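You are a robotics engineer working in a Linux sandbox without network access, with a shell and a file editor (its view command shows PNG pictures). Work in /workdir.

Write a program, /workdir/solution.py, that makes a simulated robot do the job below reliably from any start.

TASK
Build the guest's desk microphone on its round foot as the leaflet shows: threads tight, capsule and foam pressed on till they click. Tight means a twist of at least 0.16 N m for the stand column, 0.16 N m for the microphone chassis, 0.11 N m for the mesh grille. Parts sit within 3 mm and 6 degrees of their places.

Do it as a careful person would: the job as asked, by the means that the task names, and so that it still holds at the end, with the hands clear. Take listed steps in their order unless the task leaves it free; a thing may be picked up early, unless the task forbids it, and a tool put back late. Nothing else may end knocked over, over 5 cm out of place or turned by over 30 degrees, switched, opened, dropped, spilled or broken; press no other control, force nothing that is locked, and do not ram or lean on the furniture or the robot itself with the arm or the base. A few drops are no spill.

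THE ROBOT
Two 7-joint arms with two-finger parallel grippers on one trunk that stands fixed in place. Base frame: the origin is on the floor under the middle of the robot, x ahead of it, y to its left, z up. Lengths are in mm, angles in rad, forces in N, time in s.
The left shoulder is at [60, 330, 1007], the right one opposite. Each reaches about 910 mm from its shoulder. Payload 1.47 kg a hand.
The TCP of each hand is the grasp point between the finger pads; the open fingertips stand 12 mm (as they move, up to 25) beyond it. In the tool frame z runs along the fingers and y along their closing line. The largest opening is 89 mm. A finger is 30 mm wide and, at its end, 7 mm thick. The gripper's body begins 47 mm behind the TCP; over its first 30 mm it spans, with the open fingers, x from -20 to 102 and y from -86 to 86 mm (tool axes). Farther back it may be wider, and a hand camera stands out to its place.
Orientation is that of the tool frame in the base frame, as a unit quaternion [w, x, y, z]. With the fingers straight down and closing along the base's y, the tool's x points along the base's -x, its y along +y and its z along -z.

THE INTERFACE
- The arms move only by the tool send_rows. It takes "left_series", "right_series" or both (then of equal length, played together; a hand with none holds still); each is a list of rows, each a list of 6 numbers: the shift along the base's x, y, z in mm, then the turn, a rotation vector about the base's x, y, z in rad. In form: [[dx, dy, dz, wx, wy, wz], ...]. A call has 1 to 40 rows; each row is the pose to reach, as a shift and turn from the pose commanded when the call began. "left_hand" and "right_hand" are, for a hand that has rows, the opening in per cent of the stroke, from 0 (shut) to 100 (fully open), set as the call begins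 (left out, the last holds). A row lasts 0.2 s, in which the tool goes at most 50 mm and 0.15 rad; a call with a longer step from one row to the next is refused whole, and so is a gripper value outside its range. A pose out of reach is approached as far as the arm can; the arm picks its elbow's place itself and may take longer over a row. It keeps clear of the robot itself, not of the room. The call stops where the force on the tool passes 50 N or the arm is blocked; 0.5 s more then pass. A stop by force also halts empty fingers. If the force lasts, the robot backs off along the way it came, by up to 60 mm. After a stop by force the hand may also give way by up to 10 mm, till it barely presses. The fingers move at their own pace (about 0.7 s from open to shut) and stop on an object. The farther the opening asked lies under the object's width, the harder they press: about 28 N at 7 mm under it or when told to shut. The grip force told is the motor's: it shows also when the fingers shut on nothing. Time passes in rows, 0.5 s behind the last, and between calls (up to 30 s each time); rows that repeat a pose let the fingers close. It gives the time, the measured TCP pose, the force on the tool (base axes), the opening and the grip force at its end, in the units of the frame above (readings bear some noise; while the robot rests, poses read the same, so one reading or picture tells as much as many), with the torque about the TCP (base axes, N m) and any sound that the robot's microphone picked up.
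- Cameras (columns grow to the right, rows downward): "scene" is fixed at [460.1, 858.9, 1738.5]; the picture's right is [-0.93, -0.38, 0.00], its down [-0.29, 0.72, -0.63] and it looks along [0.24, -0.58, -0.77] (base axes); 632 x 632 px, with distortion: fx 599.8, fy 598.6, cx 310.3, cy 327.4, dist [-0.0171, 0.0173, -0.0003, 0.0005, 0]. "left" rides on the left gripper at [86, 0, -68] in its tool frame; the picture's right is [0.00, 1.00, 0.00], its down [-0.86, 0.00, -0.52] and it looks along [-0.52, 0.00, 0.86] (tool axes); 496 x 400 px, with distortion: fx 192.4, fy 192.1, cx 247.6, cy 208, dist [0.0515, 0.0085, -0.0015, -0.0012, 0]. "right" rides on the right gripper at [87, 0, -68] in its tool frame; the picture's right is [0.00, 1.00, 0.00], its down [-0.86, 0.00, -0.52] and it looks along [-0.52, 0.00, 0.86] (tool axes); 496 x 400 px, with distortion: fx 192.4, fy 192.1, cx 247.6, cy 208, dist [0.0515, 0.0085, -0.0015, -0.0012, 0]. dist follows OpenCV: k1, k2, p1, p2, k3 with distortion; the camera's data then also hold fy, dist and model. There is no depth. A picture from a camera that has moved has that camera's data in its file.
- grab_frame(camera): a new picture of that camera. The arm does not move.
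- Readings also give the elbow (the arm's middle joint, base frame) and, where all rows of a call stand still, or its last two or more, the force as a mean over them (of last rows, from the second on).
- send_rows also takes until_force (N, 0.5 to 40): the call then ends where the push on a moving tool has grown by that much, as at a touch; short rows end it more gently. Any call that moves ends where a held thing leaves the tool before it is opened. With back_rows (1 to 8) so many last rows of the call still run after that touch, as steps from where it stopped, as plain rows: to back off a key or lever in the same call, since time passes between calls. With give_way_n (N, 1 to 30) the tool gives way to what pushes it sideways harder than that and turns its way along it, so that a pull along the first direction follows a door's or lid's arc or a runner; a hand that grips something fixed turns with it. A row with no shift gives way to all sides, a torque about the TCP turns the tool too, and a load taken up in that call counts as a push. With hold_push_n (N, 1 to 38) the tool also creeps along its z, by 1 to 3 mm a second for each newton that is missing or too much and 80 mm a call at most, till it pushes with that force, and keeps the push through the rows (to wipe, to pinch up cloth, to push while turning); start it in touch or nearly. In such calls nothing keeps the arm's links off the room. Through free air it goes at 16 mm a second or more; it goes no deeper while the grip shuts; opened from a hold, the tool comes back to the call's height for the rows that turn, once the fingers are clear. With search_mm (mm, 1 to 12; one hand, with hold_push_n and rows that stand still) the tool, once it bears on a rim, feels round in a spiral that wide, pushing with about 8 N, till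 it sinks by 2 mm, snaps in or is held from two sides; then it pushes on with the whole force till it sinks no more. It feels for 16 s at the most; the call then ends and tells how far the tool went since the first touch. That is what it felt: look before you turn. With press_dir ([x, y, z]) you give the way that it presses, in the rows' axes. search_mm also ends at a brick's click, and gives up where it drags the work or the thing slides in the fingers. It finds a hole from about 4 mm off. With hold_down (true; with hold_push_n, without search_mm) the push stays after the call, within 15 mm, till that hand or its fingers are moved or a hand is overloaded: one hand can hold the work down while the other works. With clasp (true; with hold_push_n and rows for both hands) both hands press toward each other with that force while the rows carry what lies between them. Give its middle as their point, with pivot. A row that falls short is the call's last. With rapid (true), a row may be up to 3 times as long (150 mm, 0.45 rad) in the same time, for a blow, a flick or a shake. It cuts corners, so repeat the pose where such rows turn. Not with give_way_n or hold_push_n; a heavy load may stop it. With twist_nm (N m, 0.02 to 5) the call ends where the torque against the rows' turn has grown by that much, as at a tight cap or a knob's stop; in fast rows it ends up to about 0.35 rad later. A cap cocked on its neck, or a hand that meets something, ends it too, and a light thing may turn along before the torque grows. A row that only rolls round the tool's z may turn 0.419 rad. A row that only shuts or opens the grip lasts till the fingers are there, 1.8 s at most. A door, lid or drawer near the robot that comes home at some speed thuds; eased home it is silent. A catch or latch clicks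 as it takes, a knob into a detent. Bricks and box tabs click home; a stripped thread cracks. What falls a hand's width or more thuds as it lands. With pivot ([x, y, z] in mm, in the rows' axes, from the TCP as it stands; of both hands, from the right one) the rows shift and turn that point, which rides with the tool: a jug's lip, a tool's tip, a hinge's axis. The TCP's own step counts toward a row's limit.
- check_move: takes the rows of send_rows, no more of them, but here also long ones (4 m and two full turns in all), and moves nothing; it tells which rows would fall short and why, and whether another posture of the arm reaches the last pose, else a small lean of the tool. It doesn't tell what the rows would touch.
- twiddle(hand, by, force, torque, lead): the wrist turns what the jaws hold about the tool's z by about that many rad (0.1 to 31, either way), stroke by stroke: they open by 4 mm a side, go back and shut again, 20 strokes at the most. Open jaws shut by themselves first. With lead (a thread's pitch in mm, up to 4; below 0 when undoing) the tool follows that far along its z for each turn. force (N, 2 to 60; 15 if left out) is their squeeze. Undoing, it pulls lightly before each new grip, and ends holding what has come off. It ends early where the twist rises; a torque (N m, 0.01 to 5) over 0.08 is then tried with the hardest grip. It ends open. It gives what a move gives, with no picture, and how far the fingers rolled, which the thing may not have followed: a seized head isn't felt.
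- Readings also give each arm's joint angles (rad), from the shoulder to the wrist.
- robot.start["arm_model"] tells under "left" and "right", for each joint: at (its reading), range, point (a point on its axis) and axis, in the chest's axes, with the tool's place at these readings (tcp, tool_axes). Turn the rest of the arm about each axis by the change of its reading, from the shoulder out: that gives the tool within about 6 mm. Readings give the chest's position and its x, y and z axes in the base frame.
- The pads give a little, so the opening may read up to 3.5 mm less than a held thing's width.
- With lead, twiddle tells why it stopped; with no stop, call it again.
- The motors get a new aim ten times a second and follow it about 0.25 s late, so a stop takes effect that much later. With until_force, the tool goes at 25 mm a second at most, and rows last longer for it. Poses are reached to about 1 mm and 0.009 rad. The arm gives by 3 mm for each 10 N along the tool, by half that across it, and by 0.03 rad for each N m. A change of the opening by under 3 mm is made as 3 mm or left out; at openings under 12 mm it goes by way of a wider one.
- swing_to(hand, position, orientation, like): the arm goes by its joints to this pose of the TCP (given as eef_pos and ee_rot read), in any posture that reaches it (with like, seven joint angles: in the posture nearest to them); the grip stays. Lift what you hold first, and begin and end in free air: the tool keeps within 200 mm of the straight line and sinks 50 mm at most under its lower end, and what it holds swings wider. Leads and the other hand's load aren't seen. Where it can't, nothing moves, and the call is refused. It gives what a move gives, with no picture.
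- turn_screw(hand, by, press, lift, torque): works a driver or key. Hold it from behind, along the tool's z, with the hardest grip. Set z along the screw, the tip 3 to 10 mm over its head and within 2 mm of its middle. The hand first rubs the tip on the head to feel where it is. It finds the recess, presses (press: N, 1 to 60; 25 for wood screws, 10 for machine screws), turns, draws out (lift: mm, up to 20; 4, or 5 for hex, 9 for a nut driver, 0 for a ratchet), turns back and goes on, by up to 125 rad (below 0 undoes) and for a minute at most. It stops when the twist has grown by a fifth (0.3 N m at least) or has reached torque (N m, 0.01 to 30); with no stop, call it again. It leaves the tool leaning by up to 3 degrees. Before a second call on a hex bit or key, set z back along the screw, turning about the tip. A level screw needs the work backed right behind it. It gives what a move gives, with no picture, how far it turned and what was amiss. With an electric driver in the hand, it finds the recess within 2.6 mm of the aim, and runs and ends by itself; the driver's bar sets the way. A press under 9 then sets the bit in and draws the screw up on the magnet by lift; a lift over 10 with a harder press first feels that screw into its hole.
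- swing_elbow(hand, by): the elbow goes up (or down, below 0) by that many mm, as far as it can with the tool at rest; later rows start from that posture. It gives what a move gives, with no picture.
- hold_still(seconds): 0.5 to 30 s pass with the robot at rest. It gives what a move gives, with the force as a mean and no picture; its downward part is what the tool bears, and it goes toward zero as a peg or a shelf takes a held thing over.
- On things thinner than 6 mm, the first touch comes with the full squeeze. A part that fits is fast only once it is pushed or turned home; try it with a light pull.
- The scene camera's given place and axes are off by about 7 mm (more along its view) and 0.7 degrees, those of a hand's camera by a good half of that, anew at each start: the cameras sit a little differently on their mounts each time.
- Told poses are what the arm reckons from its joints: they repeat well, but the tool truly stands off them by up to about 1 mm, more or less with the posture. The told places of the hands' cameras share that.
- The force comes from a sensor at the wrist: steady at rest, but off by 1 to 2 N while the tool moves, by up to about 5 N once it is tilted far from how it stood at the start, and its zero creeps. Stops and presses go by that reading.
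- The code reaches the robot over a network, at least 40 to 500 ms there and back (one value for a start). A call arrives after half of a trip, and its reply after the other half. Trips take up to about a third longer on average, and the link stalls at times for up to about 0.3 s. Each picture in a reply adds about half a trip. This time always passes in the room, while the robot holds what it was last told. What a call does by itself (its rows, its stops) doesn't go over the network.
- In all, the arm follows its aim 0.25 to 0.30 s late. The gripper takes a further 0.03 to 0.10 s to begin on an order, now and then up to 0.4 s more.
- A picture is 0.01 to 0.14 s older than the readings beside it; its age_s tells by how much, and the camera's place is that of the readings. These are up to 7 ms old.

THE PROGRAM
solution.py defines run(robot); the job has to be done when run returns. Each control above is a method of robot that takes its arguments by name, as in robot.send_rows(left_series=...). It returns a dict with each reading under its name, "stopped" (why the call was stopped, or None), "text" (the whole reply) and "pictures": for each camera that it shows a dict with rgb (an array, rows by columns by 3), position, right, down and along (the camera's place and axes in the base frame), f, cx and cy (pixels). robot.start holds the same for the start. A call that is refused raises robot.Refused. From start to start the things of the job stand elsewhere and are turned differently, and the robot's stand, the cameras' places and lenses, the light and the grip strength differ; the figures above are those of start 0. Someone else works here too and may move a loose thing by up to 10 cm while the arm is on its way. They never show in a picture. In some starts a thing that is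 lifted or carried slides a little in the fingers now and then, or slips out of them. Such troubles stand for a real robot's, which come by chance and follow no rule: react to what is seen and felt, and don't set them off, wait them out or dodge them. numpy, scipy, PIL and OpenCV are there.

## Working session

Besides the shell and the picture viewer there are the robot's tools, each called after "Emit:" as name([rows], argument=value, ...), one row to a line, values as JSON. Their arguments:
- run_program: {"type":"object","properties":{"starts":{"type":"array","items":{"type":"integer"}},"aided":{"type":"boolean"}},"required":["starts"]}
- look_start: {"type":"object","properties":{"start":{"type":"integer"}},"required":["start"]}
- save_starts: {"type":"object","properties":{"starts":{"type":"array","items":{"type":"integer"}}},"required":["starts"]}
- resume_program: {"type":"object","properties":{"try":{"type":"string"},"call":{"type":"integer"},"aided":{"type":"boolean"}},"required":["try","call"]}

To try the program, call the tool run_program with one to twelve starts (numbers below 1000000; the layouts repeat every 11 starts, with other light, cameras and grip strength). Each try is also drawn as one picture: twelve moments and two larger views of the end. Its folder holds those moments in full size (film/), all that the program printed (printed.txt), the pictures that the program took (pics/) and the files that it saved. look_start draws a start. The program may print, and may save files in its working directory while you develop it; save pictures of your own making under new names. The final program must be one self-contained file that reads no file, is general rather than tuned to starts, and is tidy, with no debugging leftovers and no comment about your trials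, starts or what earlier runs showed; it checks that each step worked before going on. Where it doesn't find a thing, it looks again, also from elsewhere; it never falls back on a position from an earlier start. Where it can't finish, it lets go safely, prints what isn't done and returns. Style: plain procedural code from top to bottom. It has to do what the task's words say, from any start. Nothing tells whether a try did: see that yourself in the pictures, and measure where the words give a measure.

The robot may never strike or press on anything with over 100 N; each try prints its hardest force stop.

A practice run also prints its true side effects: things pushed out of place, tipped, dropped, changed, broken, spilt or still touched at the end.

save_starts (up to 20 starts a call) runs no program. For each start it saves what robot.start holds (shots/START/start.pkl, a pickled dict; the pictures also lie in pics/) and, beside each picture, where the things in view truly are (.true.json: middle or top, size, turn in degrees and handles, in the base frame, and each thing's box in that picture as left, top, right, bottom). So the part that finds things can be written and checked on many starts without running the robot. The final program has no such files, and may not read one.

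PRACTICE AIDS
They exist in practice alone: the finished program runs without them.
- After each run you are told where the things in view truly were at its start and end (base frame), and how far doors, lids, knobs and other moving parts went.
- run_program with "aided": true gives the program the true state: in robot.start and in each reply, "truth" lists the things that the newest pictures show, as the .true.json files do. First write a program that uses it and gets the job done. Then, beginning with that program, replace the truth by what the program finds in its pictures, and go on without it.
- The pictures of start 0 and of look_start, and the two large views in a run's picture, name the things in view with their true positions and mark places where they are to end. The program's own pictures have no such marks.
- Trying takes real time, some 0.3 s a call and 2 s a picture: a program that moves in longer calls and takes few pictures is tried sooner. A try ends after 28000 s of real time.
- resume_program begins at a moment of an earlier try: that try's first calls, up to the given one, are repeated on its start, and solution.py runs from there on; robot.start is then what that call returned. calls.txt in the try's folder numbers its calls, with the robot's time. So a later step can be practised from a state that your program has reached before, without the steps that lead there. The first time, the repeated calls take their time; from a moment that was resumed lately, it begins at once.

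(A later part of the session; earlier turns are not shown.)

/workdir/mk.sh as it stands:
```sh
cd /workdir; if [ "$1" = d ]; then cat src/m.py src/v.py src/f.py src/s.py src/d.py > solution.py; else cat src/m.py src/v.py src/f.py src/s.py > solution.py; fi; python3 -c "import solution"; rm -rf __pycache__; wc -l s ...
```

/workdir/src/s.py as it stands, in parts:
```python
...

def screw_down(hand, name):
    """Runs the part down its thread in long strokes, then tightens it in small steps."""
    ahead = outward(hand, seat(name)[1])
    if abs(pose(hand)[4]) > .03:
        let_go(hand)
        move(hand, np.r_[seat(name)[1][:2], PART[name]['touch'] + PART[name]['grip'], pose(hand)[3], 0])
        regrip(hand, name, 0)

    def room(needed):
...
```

Emit:
run_program(starts=[24,27,33], aided=true)

```text
start 24: the program ran to its end; ended at 995 s after 799 calls; force stops 0; side effects: mic screen is still touched; picture: runs/017_start24/film.png
truly, at the start (base frame, mm): damper ring middle [534.0, 164.0, 759.0], turned -85.0 degrees; logo cube middle [516.0, 373.0, 772.0], turned -85.0 degrees; shock mount middle [614.0, 341.0, 775.0], turned -85.0 degrees; preamp board middle [524.0, -373.0, 781.0], turned -94.0 degrees; body sleeve middle [530.0, -274.0, 786.0], turned -94.0 degrees; pop screen middle [649.0, 166.0, 868.0], turned -85.0 degrees; stand column middle [525.0, 269.0, 795.0], turned -85.0 degrees; microphone chassis middle [538.0, -174.0, 798.0], turned -94.0 degrees; microphone capsule middle [638.0, -182.0, 769.0], turned -94.0 degrees; mesh grille middle [630.0, -281.0, 779.0], turned -94.0 degrees; foam windscreen middle [622.0, -381.0, 781.0], turned -94.0 degrees; stand parts tray middle [579.0, 278.0, 762.0], turned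 -85.0 degrees; microphone parts tray middle [580.0, -277.0, 758.0], turned -94.0 degrees; guest boom swivel middle [754.0, 171.0, 847.0], turned to -0.0 degrees (shut 0.0, open 40.0); round stand foot middle [620.0, 0.0, 772.0], turned -90.0 degrees; host boom swivel middle [764.0, -187.0, 847.0], turned to -0.0 degrees (shut 0.0, open 40.0)
truly, at the end (base frame, mm): logo cube middle [600.0, -25.0, 820.0], turned -79.0 degrees; shock mount middle [594.0, -44.0, 882.0], turned -81.0 degrees; body sleeve middle [592.0, -57.0, 919.0], turned -21.0 degrees; pop screen middle [619.0, -40.0, 957.0], turned -94.0 degrees; microphone chassis middle [592.0, -55.0, 911.0], turned -80.0 degrees; mesh grille middle [588.0, -75.0, 973.0], turned -101.0 degrees; foam windscreen middle [587.0, -78.0, 980.0], turned -74.0 degrees; round stand foot middle [601.0, -16.0, 796.0], turned -78.0 degrees; microphone parts tray middle [581.0, -277.0, 758.0], turned -94.0 degrees; host boom swivel middle [764.0, -187.0, 847.0], turned to -0.0 degrees (shut 0.0, open 40.0); index card middle [780.0, 0.0, 750.0], its own corners [[739.0, 61.0, 750.0], [745.0, -66.0, 750.0], [821.0, -62.0, 750.0], [815.0, 65.0, 750.0]], 100% lying open; binder clip middle [760.0, -290.0, 758.0], turned -70.0 degrees; guest boom swivel middle [754.0, 171.0, 847.0], turned to -0.0 degrees (shut 0.0, open 40.0); stand parts tray middle [579.0, 278.0, 762.0], turned -85.0 degrees; pen middle [830.0, -360.0, 755.0], turned -86.0 degrees; memory card middle [746.0, -452.0, 751.0], turned -98.0 degrees
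truly, parts that move: guest boom swivel turns from 0 (shut) to 40 (open) degrees: -0 at the start, -0 to -0 on the way, -0 at the end; host boom swivel turns from 0 (shut) to 40 (open) degrees: -0 at the start, -0 to -0 on the way, -0 at the end; dial turns from 0 (shut) to 355 (open) degrees: 0 at the start, 0 to 0 on the way, 0 at the end; guest fader slides from 0 (shut) to 60 (open) mm: 60 at the start, 60 to 60 on the way, 60 at the end; guest mute button slides from 0 (shut) to 2 (open) mm: -0 at the start, -0 to -0 on the way, -0 at the end
The screen: it does not go into its place.
Stopped: row 1 steps farther than a row can; nothing moved. Not fitted: screen.

start 27: the program ran to its end; ended at 804 s after 559 calls; force stops 0; side effects: none; picture: runs/017_start27/film.png
truly, at the start (base frame, mm): damper ring middle [614.0, 232.0, 759.0], turned -88.0 degrees; logo cube middle [607.0, 442.0, 772.0], turned -88.0 degrees; shock mount middle [703.0, 405.0, 775.0], turned -88.0 degrees; preamp board middle [634.0, -333.0, 781.0], turned -93.0 degrees; body sleeve middle [638.0, -233.0, 786.0], turned -93.0 degrees; pop screen middle [729.0, 229.0, 868.0], turned -88.0 degrees; stand column middle [610.0, 337.0, 795.0], turned -88.0 degrees; microphone chassis middle [643.0, -134.0, 798.0], turned -93.0 degrees; microphone capsule middle [743.0, -139.0, 769.0], turned -93.0 degrees; mesh grille middle [738.0, -239.0, 779.0], turned -93.0 degrees; foam windscreen middle [732.0, -339.0, 781.0], turned -93.0 degrees; music fader middle [630.0, -685.0, 788.0], slid to 0.0 (shut 0.0, open 60.0); host fader middle [690.0, -635.0, 788.0], slid to 60.0 (shut 0.0, open 60.0); guest fader middle [690.0, -585.0, 788.0], slid to 60.0 (shut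 0.0, open 60.0); host mute button middle [722.0, -635.0, 783.0], slid to -0.0 (shut 0.0, open 2.0); jingle button middle [722.0, -685.0, 783.0], slid to -0.0 (shut 0.0, open 2.0)
truly, at the end (base frame, mm): damper ring middle [719.0, 57.0, 775.0], turned -26.0 degrees; logo cube middle [719.0, 57.0, 798.0], turned -90.0 degrees; shock mount middle [719.0, 58.0, 863.0], turned -97.0 degrees; body sleeve middle [719.0, 57.0, 902.0], turned -24.0 degrees; pop screen middle [719.0, -8.0, 884.0], turned -90.0 degrees; stand column middle [719.0, 57.0, 821.0], turned -105.0 degrees; microphone chassis middle [719.0, 57.0, 894.0], turned -99.0 degrees; mesh grille middle [719.0, 57.0, 959.0], turned -109.0 degrees; foam windscreen middle [719.0, 57.0, 967.0], turned -92.0 degrees; round stand foot middle [719.0, 57.0, 772.0], turned -90.0 degrees; index card middle [880.0, 50.0, 750.0], its own corners [[839.0, 111.0, 750.0], [845.0, -15.0, 750.0], [921.0, -11.0, 750.0], [915.0, 115.0, 750.0]], 100% lying open; stand parts tray middle [665.0, 344.0, 762.0], turned -88.0 degrees; microphone parts tray middle [688.0, -236.0, 758.0], turned -93.0 degrees; guest boom swivel middle [854.0, 221.0, 847.0], turned to -0.0 degrees (shut 0.0, open 40.0); host boom swivel middle [864.0, -137.0, 847.0], turned to -0.0 degrees (shut 0.0, open 40.0); binder clip middle [860.0, -240.0, 758.0], turned -70.0 degrees
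truly, parts that move: music fader slides from 0 (shut) to 60 (open) mm: 0 at the start, 0 to 0 on the way, 0 at the end; host fader slides from 0 (shut) to 60 (open) mm: 60 at the start, 60 to 60 on the way, 60 at the end; guest fader slides from 0 (shut) to 60 (open) mm: 60 at the start, 60 to 60 on the way, 60 at the end; host mute button slides from 0 (shut) to 2 (open) mm: -0 at the start, -0 to -0 on the way, -0 at the end; jingle button slides from 0 (shut) to 2 (open) mm: -0 at the start, -0 to -0 on the way, -0 at the end; guest mute button slides from 0 (shut) to 2 (open) mm: -0 at the start, -0 to -0 on the way, -0 at the end; guest boom swivel turns from 0 (shut) to 40 (open) degrees: -0 at the start, -0 to -0 on the way, -0 at the end; host boom swivel turns from 0 (shut) to 40 (open) degrees: -0 at the start, -0 to -0 on the way, -0 at the end
Stopped: it slipped out of the fingers. Not fitted: nothing.

start 33: the program ran to its end; ended at 1110 s after 641 calls; force stops 0; side effects: none; picture: runs/017_start33/film.png
truly, at the start (base frame, mm): damper ring middle [583.0, 150.0, 759.0], turned -87.0 degrees; logo cube middle [572.0, 360.0, 772.0], turned -87.0 degrees; shock mount middle [669.0, 325.0, 775.0], turned -87.0 degrees; preamp board middle [581.0, -376.0, 781.0], turned -95.0 degrees; body sleeve middle [587.0, -276.0, 786.0], turned -95.0 degrees; pop screen middle [698.0, 149.0, 868.0], turned -87.0 degrees; stand column middle [577.0, 255.0, 795.0], turned -87.0 degrees; microphone chassis middle [596.0, -177.0, 798.0], turned -95.0 degrees; microphone capsule middle [695.0, -185.0, 769.0], turned -95.0 degrees; mesh grille middle [687.0, -285.0, 779.0], turned -95.0 degrees; foam windscreen middle [679.0,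 -384.0, 781.0], turned -95.0 degrees; music fader middle [580.0, -735.0, 788.0], slid to 0.0 (shut 0.0, open 60.0); guest fader middle [640.0, -635.0, 788.0], slid to 60.0 (shut 0.0, open 60.0); host fader middle [640.0, -685.0, 788.0], slid to 60.0 (shut 0.0, open 60.0); stand parts tray middle [632.0, 263.0, 762.0], turned -87.0 degrees; guest mute button middle [672.0, -635.0, 783.0], slid to -0.0 (shut 0.0, open 2.0)
truly, at the end (base frame, mm): damper ring middle [661.0, 6.0, 775.0], turned -31.0 degrees; logo cube middle [661.0, 7.0, 798.0], turned -93.0 degrees; shock mount middle [661.0, 7.0, 863.0], turned -98.0 degrees; body sleeve middle [661.0, 7.0, 902.0], turned -22.0 degrees; pop screen middle [659.0, -57.0, 884.0], turned -92.0 degrees; stand column middle [661.0, 7.0, 821.0], turned -105.0 degrees; microphone chassis middle [661.0, 7.0, 894.0], turned -97.0 degrees; foam windscreen middle [661.0, 6.0, 968.0], turned -100.0 degrees; round stand foot middle [661.0, 7.0, 772.0], turned -92.0 degrees; stand parts tray middle [632.0, 263.0, 762.0], turned -87.0 degrees; index card middle [830.0, 0.0, 750.0], its own corners [[789.0, 61.0, 750.0], [795.0, -65.0, 750.0], [871.0, -61.0, 750.0], [865.0, 65.0, 750.0]], 100% lying open; microphone parts tray middle [639.0, -281.0, 758.0], turned -94.0 degrees; guest boom swivel middle [804.0, 171.0, 847.0], turned to -0.0 degrees (shut 0.0, open 40.0); host boom swivel middle [814.0, -187.0, 847.0], turned to -0.0 degrees (shut 0.0, open 40.0); binder clip middle [810.0, -290.0, 758.0], turned -70.0 degrees; sticky notes middle [830.0, 285.0, 755.0], turned -84.0 degrees
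truly, parts that move: music fader slides from 0 (shut) to 60 (open) mm: 0 at the start, 0 to 0 on the way, 0 at the end; guest fader slides from 0 (shut) to 60 (open) mm: 60 at the start, 60 to 60 on the way, 60 at the end; host fader slides from 0 (shut) to 60 (open) mm: 60 at the start, 60 to 60 on the way, 60 at the end; guest mute button slides from 0 (shut) to 2 (open) mm: -0 at the start, -0 to -0 on the way, -0 at the end; dial turns from 0 (shut) to 355 (open) degrees: 0 at the start, 0 to 0 on the way, 0 at the end; guest boom swivel turns from 0 (shut) to 40 (open) degrees: -0 at the start, -0 to -0 on the way, -0 at the end; host boom swivel turns from 0 (shut) to 40 (open) degrees: -0 at the start, -0 to -0 on the way, -0 at the end; guest gain knob turns from 0 (shut) to 270 (open) degrees: 135 at the start, 135 to 135 on the way, 135 at the end
Stopped: it slipped out of the fingers. Not fitted: nothing.
```

```bash
cd /workdir
grep -v '    \. ' runs/017_start27/log.txt | cut -c1-170
```

```text
  12    16 foot [2, 3] [-2.2 -1.7  0.  -0.1]
  12    16 find ring [0, 1, 2, 3] 0.65 [-2.9 -0.4 -0.3  0. ] 
  12    16 find cube [0, 1, 2, 3] 0.61 [-3.  -3.1 -0.7  0.4] 
  12    16 find mount [0, 1, 2, 3] 0.03 [  83.4 -187.5   -0.    36.2] BAD
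  12    16 find screen [0, 1, 2, 3] 0.37 [-2.  -1.5 -0.1 -1.7] 
  12    16 find column [0, 1, 2, 3] 0.35 [-2.6 -1.6 -0.1  0. ] 
  21    37 foot [6, 7] [ 4.1  2.4  0.  -0.7]
  21    37 find foam [4, 5, 6, 7] 0.62 [ 2.6  3.2 -0.1  0. ] 
  21    37 find sleeve [4, 5, 6, 7] 0.36 [ 0.3  3.8 -0.1  0. ] 
  21    37 find capsule [4, 5, 6, 7] 0.27 [ 3.3  0.9 -0.1  0. ] 
  21    37 find board [4, 5, 6, 7] 0.2 [ 3.3  2.3 -0.  -2.5] 
  21    37 find grille [4, 5, 6, 7] 0.29 [ 0.8  2.4 -0.2  0. ] 
  21    37 find chassis [4, 5, 6, 7] 0.3 [ 3.5  1.7 -0.2  0.2] 
  23    48 foot [8] [-1.4  3.   0.  -5.9]
  30    61 foot [9] [-3.3  1.2  0.  -0.6]
  38    70 cal right [ 0.8  2.4 -4.5] [-1.3 -0.3 -0.  -0.7] <foot 584 53 z750 y-90 t0>
  41    80 foot [14] [-5.5  0.1  0.  -0.6]
  49    90 cal left [-3.1 -1.9  0.5] [-0.9 -0.4  0.  -0.5] <foot 584 53 z750 y-90 t0>
  49    90 find ring [0, 1, 2, 3] 0.68 [-0.7  0.6 -0.2  0. ] 
  49    90 find cube [0, 1, 2, 3] 0.64 [-0.2  0.4  0.  -0.1] 
  49    90 find mount [0, 1, 2, 3] 0.3 [-0.2  0.3 -0.8 -0.3] 
  49    90 find screen [0, 1, 2, 3] 0.43 [ 0.  -0.2 -0.2  0.2] 
  49    90 find column [0, 1, 2, 3] 0.38 [0.2 0.1 0.  0. ] 
  49    90 find foam [4, 5, 6, 7] 0.69 [-0.2 -0.9 -0.   0. ] 
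  49    90 find sleeve [4, 5, 6, 7] 0.4 [ 2.2 -0.  -0.1  0. ] 
  49    90 find capsule [4, 5, 6, 7] 0.28 [ 2.7  0.2 -0.   0. ] 
  49    90 find board [4, 5, 6, 7] 0.19 [-0.1 -1.3  0.1 -3.1] 
  49    90 find grille [4, 5, 6, 7] 0.34 [-0.9 -0.7 -0.1  0. ] 
  49    90 find chassis [4, 5, 6, 7] 0.31 [ 1.4 -0.3  0.1 -1. ] 
  49    90 ===== ring
  51   112 find ring [19] 0.71 [-0.8 -0.   0.1  0. ] 
  53   113 find ring [19, 20] 0.75 [-0.9  0.   0.2  0. ] 
  57   119 hold ring 38.7 [-2.6  0. ] [-0.  -0.  25.4] [-0.9 -1.   0.2  0. ]
  60   123 held 21 [-0.   0.  24.7] [ 0.8 -1.2  1.5  0. ]
  60   123 work [21] [582.9  52.4 750. ] [-1.1 -0.6  0.  -0.5]
  68   131 held 22 [-1.3  0.  25.9] [-0.5  0.2 -0.9  0. ]
  72   134 held 23 [-1.3  0.  26.4] [-0.2  0.7 -1.   0. ]
  85   148 lowered [ 0.   0.7 -0.6] <ring 0 0 z770 y-23 t0> False
  88   150 work [24] [582.9  52.5 750. ] [-0.1 -0.5  0.  -0.5]
  88   150 seated 24 [-0.2 -0.  59.7] <ring 0 0 z770 y-23 t0> False
  88   150 ===== column
  90   154 find column [25] 0.46 [-0.2 -0.5  0.1  0. ] 
  92   155 find column [25, 26] 0.47 [-0.1 -0.5  0.1  0. ] 
  99   164 hold column 23.7 [-1.4 -0. ] [ 0.8 -0.  57.9] [-0.4 -0.6  0.1  0. ]
 102   169 held 27 [ 1.   0.  57.3] [-0.3 -0.8  1.2  0. ]
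 102   169 work [27] [582.9  52.7 750. ] [-0.1 -0.3  0.  -0.3]
 107   176 lowered [-0.1  0.1  5.2] <column 0 0 z784 y-88 t0> False
 186   266 work [28] [582.3  52.9 750. ] [-0.7 -0.1  0.   0.6]
 186   266 seated 28 [-0.3 -0.  35. ] <column 0 0 z780 y-101 t0> False
 186   266 ===== cube
 188   269 find cube [29] 0.6 [-0.3 -0.1  0.1 -0.5] 
 190   271 find cube [29, 30] 0.68 [-0.3 -0.1 -0.1 -0.4] 
 194   278 hold cube 52.0 [ 0. -0.] [-0.   0.  43.8] [-0.3  0.1 -0.1  0.1]
 197   285 held 31 [-0.4 -0.  44.6] [-0.6 -0.2  0.3 -1. ]
 197   285 work [31] [582.7  53.2 750. ] [-0.3  0.2  0.   0.3]
 201   294 lowered [-0.2  0.2  0.4] <cube 0 0 z780 y-90 t0> False
 204   297 work [32] [582.6  53.3 750. ] [-0.4  0.3  0.   0.4]
 204   297 seated 32 [-1.   0.7 57.7] <cube 0 0 z780 y-90 t0> False
 204   297 ===== mount
 206   301 find mount [33] 0.43 [-0.3 -0.1 -0.5 -0.1] 
 208   304 find mount [33, 34] 0.48 [-0.4 -0.1 -0.5 -0.2] 
 213   313 hold mount 36.0 [-1.5 -0. ] [ 0.2  0.  48.4] [-0.3 -0.1 -1.5 -0.2]
 216   320 held 35 [ 0.1  0.3 48.5] [-0.8  0.3 -1.4  1.3]
 216   320 work [35] [582.2  53.1 750. ] [-0.8  0.1  0.   0.4]
 220   328 lowered [ 0.7 -0.2 -1.4] <mount 0 0 z842 y-87 t0> False
 223   331 work [36] [582.3  53.1 750. ] [-0.7  0.1  0.   0.3]
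 223   331 seated 36 [-0.9  3.3 44.6] <mount 0 1 z842 y-88 t0> False
 224   335 ===== chassis
 226   337 find chassis [37] 0.38 [ 0.3  0.8  0.1 -1.3] 
 228   339 find chassis [37, 38] 0.38 [ 0.2  0.6  0.1 -0.4] 
 235   351 hold chassis 38.7 [-0.1  0. ] [ 0.3 -0.  75.6] [-0.8  0.4  0.1 -0.3]
 238   356 held 39 [-0.5 -0.  77.7] [-1.1  0.3  0.2 -4.3]
 238   356 work [39] [582.2  53.4 750. ] [-0.8  0.4  0.   0.3]
 242   362 lowered [-0.3 -0.   3.9] <chassis 0 0 z854 y-69 t0> False
 341   474 work [40] [582.   53.3 750. ] [-1.   0.3  0.  -0.1]
 341   474 seated 40 [ 0.1 -8.2 30.5] <chassis 0 0 z850 y-99 t0> False
 341   474 ===== board
 343   479 find board [41] 0.35 [-0.8 -0.1 -0.  -0.1] 
 345   480 find board [41, 42] 0.33 [ 1.1  2.8  0.1 -1.4] BAD
 349   486 hold board 2.4 [-1.6 -0. ] [-0.1 -0.  64.3] [-0.6  1.   0.   0.1]
 352   493 held 43 [-0.1  0.  64.5] [-0.4  0.9 -0.  -3.7]
 352   493 work [43] [581.1  53.2 750. ] [-1.9  0.2  0.   0.1]
 359   501 lowered [ 0.6  0.2 43. ] <board -1 -1 z919 y-97 t1> False
 362   503 work [44] [581.6  53.1 750. ] [-1.4  0.1  0.  -0.1]
 362   503 seated 44 [  1.5 -22.7  23.7] <board 0 0 z876 y-99 t0> False
 362   503 ===== sleeve
 364   507 find sleeve [45] 0.38 [-0.3  0.6 -0.1  0. ] 
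 366   508 find sleeve [45, 46] 0.44 [-0.6  0.6 -0.   0. ] 
 370   516 hold sleeve 48.0 [-1.6 -0. ] [-0.3  0.  60.9] [-0.4  0.6 -0.   0. ]
 373   521 held 47 [-0.7 -0.  60.5] [-0.9  0.7  0.4  0. ]
 373   521 work [47] [581.9  53.  750. ] [-1.1  0.   0.  -0.3]
 381   534 lowered [-0.8  0.3  0.4] <sleeve -1 0 z870 y-23 t0> False
 384   536 work [48] [582.3  53.4 750. ] [-0.7  0.4  0.  -0.3]
 384   536 seated 48 [ 0.2  0.  49.6] <sleeve -1 0 z870 y-23 t0> False
 384   536 ===== capsule
 386   542 find capsule [49] 0.56 [-0.1 -0.1 -0.2  0. ] 
 388   544 find capsule [49, 50] 0.59 [-0.3 -0.1 -0.2  0. ] 
 395   552 hold capsule 31.7 [ 2.4 -0.2] [ 4.5  0.  42.8] [-0.4 -0.2 -0.2  0. ]
 398   557 held 51 [ 4.9 -0.  43.9] [-0.5 -0.6 -1.2  0. ]
 398   557 work [51] [582.9  53.4 750. ] [-0.1  0.4  0.  -0.2]
 402   564 lowered [-0.2 -0.1 -0.1] <capsule 0 0 z933 y-137 t0> False
 413   576 work [52] [582.3  53.4 750. ] [-0.7  0.4  0.  -0.2]
 413   576 seated 52 [ 0.4 -0.  61.8] <capsule 0 0 z932 y-136 t0> True
 413   576 ===== grille
 415   579 find grille [53] 0.33 [-1.2  0.4 -0.1  0. ] 
 417   582 find grille [53, 54] 0.34 [-1.2  0.5 -0.2  0. ] 
 422   590 hold grille 47.2 [2.4 0. ] [-0.4  0.  37.9] [-1.2  1.4 -1.2  0. ]
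 425   596 held 55 [-1.7  0.  38.2] [-0.2  0.5 -1.6  0. ]
 425   596 work [55] [582.2  53.8 750. ] [-0.8  0.8  0.  -0.2]
 433   607 lowered [ 0.5 -0.4  1.6] <grille 0 0 z937 y-93 t0> False
 498   687 work [56] [581.9  54.2 750. ] [-1.1  0.2  0.  -0.3]
 498   687 seated 56 [-0.2 -0.  33.5] <grille 0 0 z934 y-110 t0> False
 498   687 ===== foam
 500   692 find foam [57] 0.62 [-0.6  0.3 -0.1  0. ] 
 502   694 find foam [57, 58] 0.65 [-1.   0.5 -0.3  0. ] 
 509   702 hold foam 56.3 [2.4 0. ] [-0.1 -0.  40.6] [-0.   0.5 -0.3  0. ]
 512   710 held 59 [ 0.1 -0.  41.4] [-0.2 -0.3 -0.1  0. ]
 512   710 work [59] [581.5  54.4 750. ] [-1.5  0.4  0.  -0.4]
 520   722 lowered [ 0.4 -0.4 -1. ] <foam 0 0 z940 y-93 t0> True
 523   724 work [60] [582.   53.9 750. ] [-1.  -0.1  0.  -0.3]
 523   724 seated 60 [-0.5 -0.  50.2] <foam 0 0 z940 y-93 t0> True
 524   729 ===== screen
 528   735 find screen [61, 62] 0.41 [ 0.1 -0.9  0.1 -0.6] 
 531   745 hold screen 9.1 [0.  0.7] [-114.7    0.   181.9] [ 0.6 -0.2  0.2  0.3]
 537   760 work [63, 64] [582.8  54.3 750. ] [-0.2  0.3  0.  -0.2]
 537   760 plug [-116.    -0.3  180.1] [-2.7 -6.9 38.7] [ 0.5 -0.1] [-0.2 -0.8  3.7  0.4]
 542   767 work [65, 66] [582.9  54.4 750. ] [-0.1  0.4  0.  -0. ]
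 542   767 plug [-115.7   -0.2  180.9] [ 0.5  0.2 31.3] [-0.3 -0.1] [ 0.6 -0.7  2.3 -0.2]
 550   778 lowered [ 0.4 -0.7  2.8] <screen -1 -60 z770 y-91 t0> True
 553   780 work [67] [583.1  54.  750. ] [ 0.1 -0.   0.   0.2]
 553   780 seated 67 [ 2.6  5.7 15.7] <screen 1 -65 z769 y-91 t3> True
 559   804 end <foot 719 57 z750 y-90 t0> <ring 0 0 z770 y-26 t0> <column 0 0 z780 y-105 t0> <cube 0 0 z780 y-90 t0> <mount 0 1 z842 y-97 t0> <chassis 0 0 z850 y-99 t0> <
```

View /workdir/runs/017_start27/film.png

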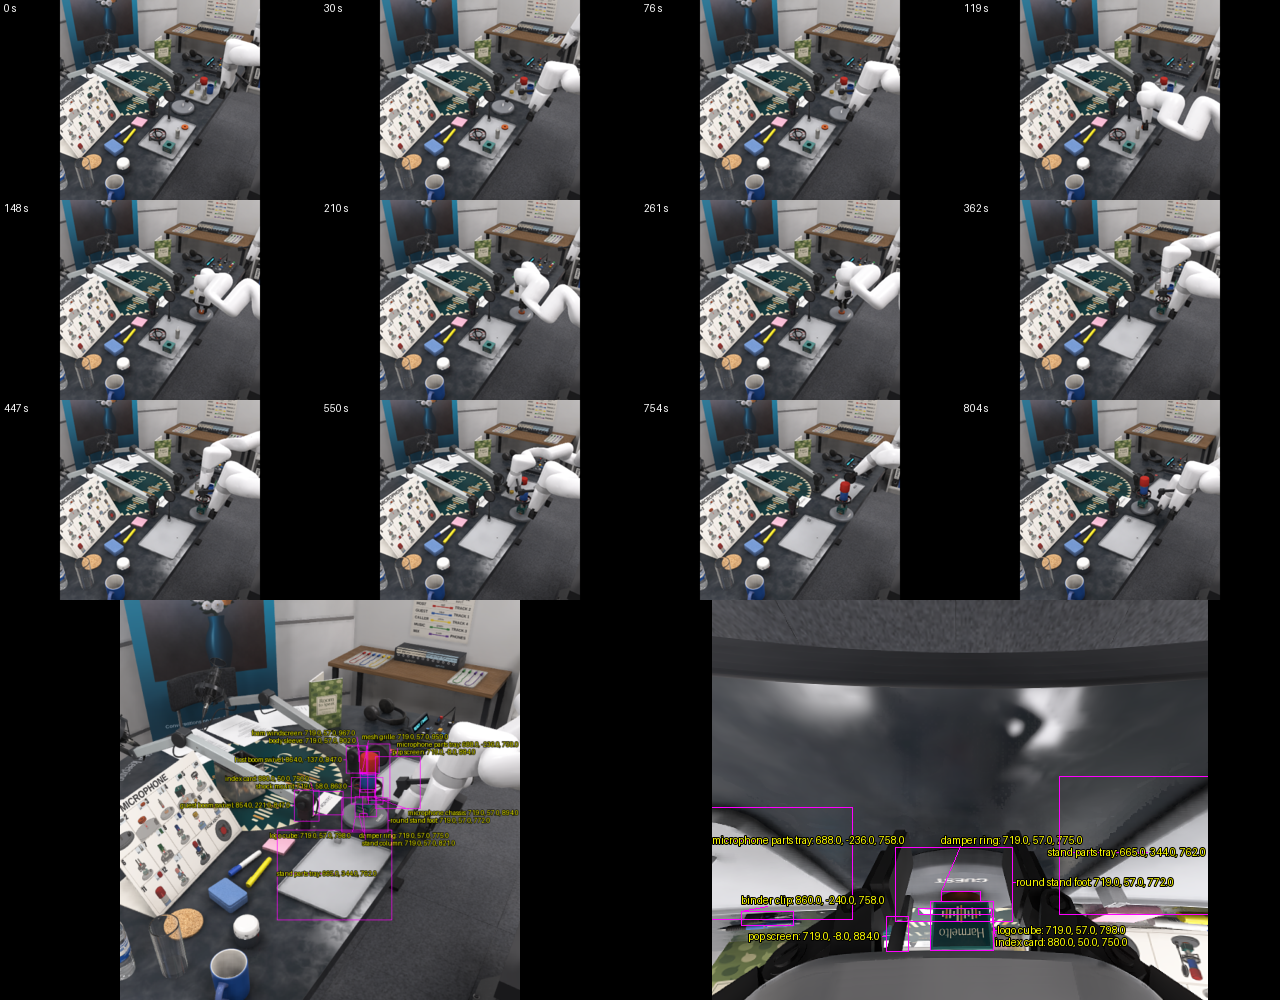

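```bash
cd /workdir; awk '$1>=540' runs/017_start27/log.txt | cut -c1-230; echo; grep -v '    \. ' runs/017_start24/log.txt | sed -n '/===== screen/,$p' | cut -c1-200;  sed -n '/===== screen/,$p' runs/017_start24/log.txt | grep '    \. ' | sed -n '5,36p' | cut -c1-200
```

```text
 541   764    . look_at_plug/travel/move r 10 [487.5 -40.8 825.5] F [-0.4  0.   0.6] -0.02 w 88.8 q7 -1.37 <screen -2 -59 z798 y-91 t0> 
 542   767 work [65, 66] [582.9  54.4 750. ] [-0.1  0.4  0.  -0. ]
 542   767 plug [-115.7   -0.2  180.9] [ 0.5  0.2 31.3] [-0.3 -0.1] [ 0.6 -0.7  2.3 -0.2]
 543   767    . _run_code/fit_screen/move l 1 [ 562.6   -5.6 1016.4] F [-0.2  0.1  0. ] -0.01 w 9.1 q7 0.67 <screen -1 -59 z799 y-91 t0> 
 544   770    . fit_screen/lower/move l 2 [ 562.5   -5.  1010. ] F [-0.2  0.1  0.2] 0.01 w 9.1 q7 0.67 <screen -2 -59 z793 y-91 t0> 
 545   771    . lower/settle/nudge l 1 [ 563.9   -4.4 1010. ] F [-0.4  0.   0.1] 0.02 w 9.1 q7 0.67 <screen -1 -59 z793 y-91 t0> 
 546   772    . lower/settle/nudge l 1 [ 563.2   -6.2 1010. ] F [-0.2  0.1  0. ] 0.01 w 9.1 q7 0.67 <screen -1 -60 z793 y-91 t0> 
 547   772    . lower/settle/nudge l 1 [ 563.7   -4.4 1009.7] F [-0.2  0.1 -0.2] 0.0 w 9.1 q7 0.67 <screen -1 -59 z792 y-91 t0> 
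 548   773    . lower/settle/nudge l 1 [ 564.2   -5.4 1009.9] F [-0.1 -0.1  0. ] 0.02 w 9.1 q7 0.66 <screen 0 -60 z793 y-91 t0> 
 549   774    . fit_screen/lower/nudge l 5 [563.9  -5.8 989.7] F [0.  0.1 0.1] -0.02 w 9.1 q7 0.66 <screen -1 -60 z773 y-91 t0> 
 550   776    . fit_screen/lower/nudge l 8 [564.   -5.8 986.8] F [-0.5  0.1  1. ] -0.02 w 9.1 q7 0.66 <screen -1 -60 z770 y-91 t0> ['stopped in row 6 (left hand): the force on the tool changed by as much as was asked; the commande
 550   778 lowered [ 0.4 -0.7  2.8] <screen -1 -60 z770 y-91 t0> True
 551   778    . fit_screen/let_go/grip l 1 [563.3  -7.  987. ] F [ 0.1 -2.5  0.2] -0.05 w 39.7 q7 0.67 <screen 1 -65 z769 y-91 t3> 
 552   779    . _run_code/fit_screen/nudge l 5 [ 527.5   -3.9 1033.8] F [-0.2  0.2  0.1] 0.0 w 40.0 q7 0.72 <screen 1 -65 z769 y-91 t3> 
 553   780 work [67] [583.1  54.  750. ] [ 0.1 -0.   0.   0.2]
 553   780 seated 67 [ 2.6  5.7 15.7] <screen 1 -65 z769 y-91 t3> True
 554   780    . withdraw/travel/move l 9 [ 429.5  330.5 1000.5] F [-0.1 -0.2  0.5] 0.02 w 40.0 q7 -0.18 <screen 1 -65 z769 y-91 t3> 
 555   784    . withdraw/travel/move r 9 [ 430.7 -329.8 1000.2] F [-0.1 -0.3  0.5] -0.01 w 88.8 q7 -0.52 <screen 1 -65 z769 y-91 t3> 
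 556   787    . push_foot_back/travel/move r 24 [440.5  53.3 818.8] F [-0.3 -0.2  0.7] 0.01 w 60.0 q7 -2.31 <screen 1 -65 z769 y-91 t3> 
 557   793    . _run_code/push_foot_back/move r 6 [471.1  54.  778.4] F [-0.4 -0.3  0.7] 0.0 w 60.0 q7 -2.41 <screen 1 -65 z769 y-91 t3> 
 558   795    . _run_code/push_foot_back/nudge r 33 [627.8  56.9 777.9] F [-11.1  -0.9   2.9] -0.04 w 61.1 q7 -2.63 <screen 1 -65 z770 y-90 t3> 
 559   803    . _run_code/push_foot_back/nudge r 3 [600.   53.8 787.6] F [-0.2 -0.2  0.9] 0.0 w 60.0 q7 -2.6 <screen 0 -65 z770 y-90 t3> ['stopped in row 3 (right hand): the held thing left the tool; the commanded pose is now the 
 559   804 end <foot 719 57 z750 y-90 t0> <ring 0 0 z770 y-26 t0> <column 0 0 z780 y-105 t0> <cube 0 0 z780 y-90 t0> <mount 0 1 z842 y-97 t0> <chassis 0 0 z850 y-99 t0> <board 0 0 z876 y-99 t0> <sleeve 0 0 z870 y-24 t0> <capsule 0

 659   846 ===== screen
 663   851 find screen [66, 67] 0.37 [ 0.5 -0.5 -0.2 -2.4] 
 666   862 hold screen 9.2 [0.  0.6] [-114.6    0.   182. ] [ 0.8  0.4 -0.2 -0.5]
 672   871 work [68, 69] [620.4   1.4 750. ] [0.4 2.4 0.  0.7]
 672   871 plug [-136.4   20.   177.2] [ 49.7 128.1  29.2] [5.5 5.8] [ -7.3  -9.  -10.9   0.5]
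 677   875 work [70, 71] [620.3   1.4 750. ] [0.3 2.4 0.  0.9]
 677   875 plug [-157.7   40.   172.2] [23.4 93.7 19.7] [10.3 11.1] [-17.  -18.7 -22.4   0.8]
 682   882 work [72, 73] [618.5   1.2 750. ] [ 1.5  2.2 -4.   0.3]
 682   882 plug [-166.5   24.9  173.4] [ 7.5 60.  23.2] [4.5 5.7] [-16.6 -11.6 -30.7  -1.3]
 797   994 TROUBLE screen it does not go into its place <screen 18 -24 z839 y-94 t27>
 798   995 end <foot 601 -16 z742 y-78 t19> <ring 0 -2 z786 y-26 t19> <column -3 -15 z799 y-91 t19> <cube -1 -9 z792 y-79 t19> <mount -7 -28 z841 y-81 t19> <chassis -9 -39 z860 y-80 t19> <board -9 -42
 666   860    . pick_up_screen/take_hold/grip l 1 [631.5 163.6 968.1] F [-0.1 -0.6  0.2] 0.01 w 9.2 q7 2.77 <screen 29 165 z754 y-87 t0> 
 667   862    . fit_screen/pick_up_screen/nudge l 12 [ 631.2  164.  1023.7] F [ 0.4 -0.5 -0.3] 0.04 w 9.2 q7 2.84 <screen 29 166 z810 y-87 t0> 
 668   864    . _run_code/fit_screen/move l 24 [ 670.6   89.7 1022.4] F [-0.2 -0.6 -0.1] 0.04 w 9.2 q7 3.06 <screen 68 90 z808 y-90 t0> ['left hand out of reach, approached as far as the arm can: row 
 669   867    . look_at_plug/travel/move r 13 [524.9 -95.6 824.2] F [ 0.5 -0.2 -0.5] 0.06 w 88.8 q7 3.06 <screen 68 91 z809 y-90 t0> 
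 671   870    . look_at_plug/travel/move r 10 [528.4 -96.9 826.1] F [ 1.  -0.4 -0.3] 0.1 w 88.8 q7 3.06 <screen 68 91 z809 y-90 t0> ['right hand out of reach, approached as far as the arm can: row 1 (
 673   871    . _run_code/fit_screen/move l 30 [ 662.2   75.9 1022.2] F [-0.1 -0.6 -0.2] 0.04 w 9.2 q7 3.06 <screen 61 76 z808 y-90 t1> ['left hand out of reach, approached as far as the arm can: row 
 674   873    . look_at_plug/travel/move r 1 [526.5 -93.6 824.5] F [ 0.9 -0.4 -0.8] 0.12 w 88.8 q7 3.04 <screen 61 76 z808 y-90 t1> 
 676   874    . look_at_plug/travel/move r 10 [529.9 -94.2 825.8] F [ 0.7 -0.5 -0.6] 0.12 w 88.8 q7 3.06 <screen 61 77 z808 y-90 t1> ['right hand out of reach, approached as far as the arm can: row 1 
 678   875    . _run_code/fit_screen/move l 24 [ 622.3   21.7 1034.2] F [2.9 6.8 5.6] -0.04 w 8.9 q7 3.06 <screen 35 25 z819 y-90 t8> ['left hand out of reach, approached as far as the arm can: row 16
 679   880    . look_at_plug/travel/move r 1 [526.3 -92.8 824.9] F [ 0.6 -0.1 -0.3] 0.07 w 88.8 q7 3.03 <screen 35 25 z819 y-90 t8> 
 681   881    . look_at_plug/travel/move r 10 [528.2 -93.9 824.7] F [0.5 0.1 0. ] 0.04 w 88.8 q7 3.06 <screen 36 24 z819 y-90 t8> ['right hand out of reach, approached as far as the arm can: row 1 (ro
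 683   882    . _run_code/fit_screen/move l 13 [ 618.8   15.2 1031.4] F [1.1 7.4 2.2] 0.13 w 9.2 q7 3.06 <screen 37 20 z817 y-90 t9> ['left hand out of reach, approached as far as the arm can: row 2 (
 684   884    . fit_screen/lower/move l 12 [ 616.2   13.7 1032.1] F [ 0.9  4.9 -0.7] 0.05 w 9.2 q7 3.06 <screen 36 18 z818 y-90 t11> ['left hand out of reach, approached as far as the arm can: row 3 (
 685   886    . lower/settle/nudge l 4 [ 613.8    9.9 1033.5] F [2.1 6.1 0.7] 0.1 w 9.2 q7 3.06 <screen 34 15 z819 y-90 t11> ['left hand out of reach, approached as far as the arm can: row 1 (row 1: j
 686   886    . lower/settle/nudge l 4 [ 613.7    9.1 1033.5] F [2.4 6.4 1.6] 0.12 w 9.2 q7 3.06 <screen 34 14 z819 y-90 t12> ['left hand out of reach, approached as far as the arm can: row 1 (row 1: 
 687   887    . lower/settle/nudge l 4 [ 613.5    7.3 1034.2] F [2.5 6.6 2.4] 0.13 w 9.2 q7 3.07 <screen 34 14 z820 y-90 t12> ['left hand out of reach, approached as far as the arm can: row 1 (row 1: 
 688   888    . lower/settle/nudge l 4 [ 612.7    6.2 1034.5] F [2.8 7.2 2.7] 0.16 w 9.2 q7 3.07 <screen 34 13 z820 y-90 t12> ['left hand out of reach, approached as far as the arm can: row 1 (row 1: 
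 689   889    . fit_screen/lower/nudge l 5 [ 613.7   10.9 1025.7] F [ 0.3  4.4 -1.5] 0.06 w 9.2 q7 3.04 <screen 36 17 z812 y-90 t13> ['stopped in row 4 (left hand): the force on the tool changed by as
 690   890    . fit_screen/lower/nudge l 1 [ 613.8   10.1 1031.4] F [ 0.3  4.8 -1.3] 0.01 w 9.2 q7 3.05 <screen 36 16 z818 y-90 t13> 
 691   891    . lower/settle/nudge l 4 [ 612.9    7.3 1032.3] F [1.1 5.1 1. ] 0.05 w 9.2 q7 3.06 <screen 35 14 z819 y-90 t13> ['left hand out of reach, approached as far as the arm can: row 1 (row 1: 
 692   892    . lower/settle/nudge l 4 [ 612.3    6.  1032.6] F [0.7 5.7 2.6] 0.04 w 9.2 q7 3.06 <screen 36 13 z819 y-90 t13> ['left hand out of reach, approached as far as the arm can: row 1 (row 1: 
 693   893    . lower/settle/nudge l 4 [ 611.3    3.9 1032.3] F [0.6 5.6 2.9] 0.11 w 9.2 q7 3.07 <screen 35 11 z819 y-90 t13> ['left hand out of reach, approached as far as the arm can: row 1 (row 1: 
 694   894    . lower/settle/nudge l 4 [ 611.     3.1 1032.5] F [1.2 5.7 2.7] 0.18 w 9.2 q7 3.06 <screen 35 11 z819 y-91 t13> ['left hand out of reach, approached as far as the arm can: row 1 (row 1: 
 695   895    . fit_screen/lower/nudge l 5 [ 611.7    6.6 1027. ] F [-0.2  4.5 -1.5] 0.05 w 8.9 q7 3.05 <screen 36 16 z814 y-90 t13> ['stopped in row 4 (left hand): the force on the tool changed by as
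 696   896    . fit_screen/lower/nudge l 1 [ 611.9    6.6 1033.1] F [0.6 5.3 0.1] 0.01 w 8.9 q7 3.06 <screen 36 16 z819 y-90 t14> 
 697   897    . lower/settle/nudge l 4 [ 610.2    2.3 1034.2] F [1.8 5.4 2.1] 0.05 w 8.9 q7 3.05 <screen 36 11 z821 y-91 t14> ['left hand out of reach, approached as far as the arm can: row 1 (row 1: 
 698   898    . lower/settle/nudge l 4 [ 609.     1.4 1034. ] F [1.1 6.5 2.5] -0.05 w 8.9 q7 3.06 <screen 35 10 z821 y-90 t14> ['left hand out of reach, approached as far as the arm can: row 1 (row 1:
 699   899    . lower/settle/nudge l 4 [ 607.9   -0.3 1033.6] F [0.6 6.  1.5] -0.04 w 8.9 q7 3.06 <screen 35 8 z820 y-91 t14> ['left hand out of reach, approached as far as the arm can: row 1 (row 1: 
 700   900    . lower/settle/nudge l 4 [ 607.2   -1.9 1034.1] F [1.3 6.1 2.3] -0.02 w 8.9 q7 3.07 <screen 34 8 z821 y-91 t14> ['left hand out of reach, approached as far as the arm can: row 1 (row 1: 
 701   900    . fit_screen/lower/nudge l 5 [ 608.     1.8 1028.8] F [-0.4  4.4 -0.4] 0.07 w 8.9 q7 3.06 <screen 36 11 z816 y-90 t14> ['stopped in row 4 (left hand): the force on the tool changed by as
 702   902    . fit_screen/lower/nudge l 1 [ 608.5    2.5 1032.7] F [0.6 4.7 0.4] 0.07 w 8.9 q7 3.06 <screen 37 12 z820 y-90 t15> 
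 703   903    . lower/settle/nudge l 4 [ 607.6    0.4 1033.5] F [1.  5.  1.6] 0.06 w 8.9 q7 3.06 <screen 37 10 z821 y-90 t15> ['left hand out of reach, approached as far as the arm can: row 1 (row 1: 
```

```bash
cd /workdir; awk '$1>=240 && $1<=341' runs/017_start27/log.txt | grep '    \. ' | sed 's/fit_part\///; s/screw_down/sd/' | awk '{printf "%s ",$1; for(i=4;i<=NF;i++) printf "%s ",$i; print ""}' | sed 's/F \[[^]]*\]//' | cut -c1-170 | awk 'NR<22 || NR>62'
```

```text
240 lower/move r 7 [582.5 53.8 944.4]  0.0 w 38.7 q7 0.58 <chassis 0 1 z866 y-69 t0> 
241 lower/nudge r 2 [582.6 53.5 936. ]  0.01 w 38.7 q7 0.58 <chassis 0 0 z858 y-69 t0> 
242 lower/nudge r 7 [582.3 53.7 931.6]  0.01 w 38.7 q7 0.58 <chassis 0 0 z854 y-69 t0> ['stopped in row 5 (right hand): the force on the tool changed by as much as was as
243 sd/roll r 6 [582.7 54. 931.1]  -0.04 w 38.7 q7 2.78 <chassis 0 0 z853 y158 t0> 
244 room/regrip/grip r 1 [582.7 54. 931.1]  -0.01 w 53.1 q7 2.78 <chassis 0 0 z853 y158 t0> 
245 room/regrip/roll r 9 [582.6 54.2 931.1]  0.0 w 53.1 q7 -0.18 <chassis 0 0 z853 y158 t0> 
246 regrip/settle/nudge r 1 [581.6 53.1 930.8]  0.0 w 53.1 q7 -0.18 <chassis 0 0 z853 y158 t0> 
247 regrip/settle/nudge r 1 [582.5 53.7 930.9]  0.01 w 53.1 q7 -0.18 <chassis 0 0 z853 y158 t0> 
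248 regrip/settle/nudge r 1 [582.6 53.6 931.1]  0.01 w 53.1 q7 -0.18 <chassis 0 0 z853 y158 t0> 
249 regrip/settle/nudge r 1 [581.8 53.2 931. ]  0.0 w 53.1 q7 -0.18 <chassis 0 0 z853 y158 t0> 
250 room/regrip/grip r 1 [582.1 52.7 931.3]  -0.01 w 39.2 q7 -0.18 <chassis 0 0 z853 y158 t0> 
251 sd/roll r 9 [582.8 54.1 930.8]  0.02 w 39.2 q7 2.78 <chassis 0 0 z853 y-23 t0> 
252 room/regrip/grip r 1 [582.9 54.1 930.8]  -0.01 w 53.1 q7 2.79 <chassis 0 0 z853 y-23 t0> 
253 room/regrip/roll r 9 [582.4 52.8 930.9]  -0.01 w 53.1 q7 -0.2 <chassis 0 0 z853 y-23 t0> 
254 regrip/settle/nudge r 1 [581.7 53.7 930.6]  0.0 w 53.1 q7 -0.19 <chassis 0 0 z853 y-23 t0> 
255 regrip/settle/nudge r 1 [582.4 52.8 930.7]  -0.01 w 53.1 q7 -0.19 <chassis 0 0 z853 y-23 t0> 
256 regrip/settle/nudge r 1 [581.8 53.8 930.5]  0.0 w 53.1 q7 -0.19 <chassis 0 0 z853 y-23 t0> 
257 regrip/settle/nudge r 1 [581.8 53.7 930.5]  0.0 w 53.1 q7 -0.19 <chassis 0 0 z853 y-23 t0> 
258 room/regrip/grip r 1 [582.8 53.6 931.1]  0.0 w 38.7 q7 -0.19 <chassis 0 0 z853 y-23 t0> 
259 sd/roll r 9 [582.4 53.3 930.6]  -0.03 w 38.7 q7 2.77 <chassis 0 0 z852 y158 t0> 
260 room/regrip/grip r 1 [582.4 53.4 930.7]  -0.01 w 53.1 q7 2.77 <chassis 0 0 z852 y158 t0> 
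302 sd/roll r 1 [581.6 53.2 928.2]  0.13 w 38.7 q7 0.74 <chassis 0 0 z850 y-80 t0> 
303 sd/roll r 1 [581.6 53.2 928.2]  0.17 w 38.7 q7 0.77 <chassis 0 0 z850 y-81 t0> 
304 sd/roll r 1 [581.6 53.3 928.2]  0.18 w 38.7 q7 0.8 <chassis 0 0 z850 y-83 t0> 
305 sd/roll r 1 [581.6 53.3 928.2]  0.26 w 38.7 q7 0.83 <chassis 0 0 z850 y-84 t0> 
306 sd/twist r 1 [581.6 53.3 928.2]  0.1 w 38.7 q7 0.83 <chassis 0 0 z850 y-84 t0> 
307 sd/twist r 1 [581.6 53.3 928.2]  0.08 w 38.7 q7 0.83 <chassis 0 0 z850 y-85 t0> 
308 sd/roll r 1 [581.7 53.3 928.2]  0.24 w 38.7 q7 0.85 <chassis 0 0 z850 y-86 t0> 
309 sd/roll r 1 [581.7 53.3 928.2]  0.26 w 38.7 q7 0.87 <chassis 0 0 z850 y-87 t0> 
310 sd/twist r 1 [581.7 53.3 928.2]  0.19 w 38.7 q7 0.87 <chassis 0 0 z850 y-87 t0> 
311 sd/twist r 1 [581.7 53.3 928.2]  0.1 w 38.7 q7 0.88 <chassis 0 0 z850 y-87 t0> 
312 sd/roll r 1 [581.7 53.3 928.2]  0.26 w 38.7 q7 0.89 <chassis 0 0 z850 y-88 t0> 
313 sd/twist r 1 [581.7 53.3 928.2]  0.11 w 38.7 q7 0.9 <chassis 0 0 z850 y-88 t0> 
314 sd/twist r 1 [581.7 53.3 928.2]  0.08 w 38.7 q7 0.9 <chassis 0 0 z850 y-88 t0> 
315 sd/roll r 1 [581.8 53.4 928.2]  0.28 w 38.7 q7 0.92 <chassis 0 0 z850 y-89 t0> 
316 sd/twist r 1 [581.8 53.4 928.2]  0.21 w 38.7 q7 0.92 <chassis 0 0 z850 y-89 t0> 
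317 sd/twist r 1 [581.7 53.4 928.2]  0.12 w 38.7 q7 0.92 <chassis 0 0 z850 y-90 t0> 
318 sd/roll r 1 [581.8 53.4 928.2]  0.35 w 39.2 q7 0.94 <chassis 0 0 z850 y-90 t0> 
319 sd/twist r 1 [581.8 53.4 928.2]  0.17 w 39.2 q7 0.94 <chassis 0 0 z850 y-91 t0> 
320 sd/twist r 1 [581.8 53.4 928.2]  0.11 w 39.2 q7 0.95 <chassis 0 0 z850 y-91 t0> 
321 sd/roll r 1 [581.9 53.4 928.2]  0.35 w 39.2 q7 0.96 <chassis 0 0 z850 y-91 t0> 
322 sd/twist r 1 [581.9 53.4 928.2]  0.18 w 39.2 q7 0.96 <chassis 0 0 z850 y-92 t0> 
323 sd/twist r 1 [581.9 53.4 928.2]  0.14 w 39.2 q7 0.97 <chassis 0 0 z850 y-92 t0> 
324 sd/roll r 1 [581.9 53.4 928.2]  0.33 w 39.2 q7 0.98 <chassis 0 0 z850 y-93 t0> 
325 sd/twist r 1 [581.9 53.4 928.2]  0.17 w 39.2 q7 0.99 <chassis 0 0 z850 y-93 t0> 
326 sd/twist r 1 [581.9 53.4 928.2]  0.08 w 39.2 q7 0.99 <chassis 0 0 z850 y-93 t0> 
327 sd/roll r 1 [581.9 53.4 928.2]  0.42 w 39.2 q7 1.01 <chassis 0 0 z850 y-94 t0> 
328 sd/twist r 1 [581.9 53.4 928.2]  0.19 w 39.2 q7 1.01 <chassis 0 0 z850 y-95 t0> 
329 sd/twist r 1 [581.9 53.4 928.2]  0.15 w 39.2 q7 1.02 <chassis 0 0 z850 y-95 t0> 
330 sd/roll r 1 [581.9 53.4 928.2]  0.41 w 39.2 q7 1.03 <chassis 0 0 z850 y-96 t0> 
331 sd/twist r 1 [581.9 53.4 928.2]  0.26 w 39.2 q7 1.04 <chassis 0 0 z850 y-96 t0> 
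332 sd/twist r 1 [581.9 53.4 928.2]  0.14 w 39.2 q7 1.04 <chassis 0 0 z850 y-96 t0> 
333 sd/roll r 1 [581.9 53.4 928.2]  0.42 w 39.2 q7 1.05 <chassis 0 0 z850 y-97 t0> 
334 sd/twist r 1 [581.9 53.4 928.2]  0.21 w 39.2 q7 1.06 <chassis 0 0 z850 y-97 t0> 
335 sd/twist r 1 [581.9 53.4 928.2]  0.15 w 39.2 q7 1.06 <chassis 0 0 z850 y-97 t0> 
336 sd/roll r 1 [581.9 53.4 928.2]  0.5 w 39.2 q7 1.07 <chassis 0 0 z850 y-98 t0> 
337 sd/twist r 1 [581.9 53.4 928.2]  0.28 w 39.2 q7 1.08 <chassis 0 0 z850 y-99 t0> 
338 sd/twist r 1 [581.9 53.4 928.2]  0.15 w 39.2 q7 1.08 <chassis 0 0 z850 y-99 t0> 
339 sd/grip r 1 [581.9 53.4 928.2]  -0.01 w 62.4 q7 1.09 <chassis 0 0 z850 y-99 t0> 
340 rise_from/nudge r 4 [581.3 53.5 974.4]  -0.01 w 62.4 q7 1.06 <chassis 0 0 z850 y-99 t0> 
```

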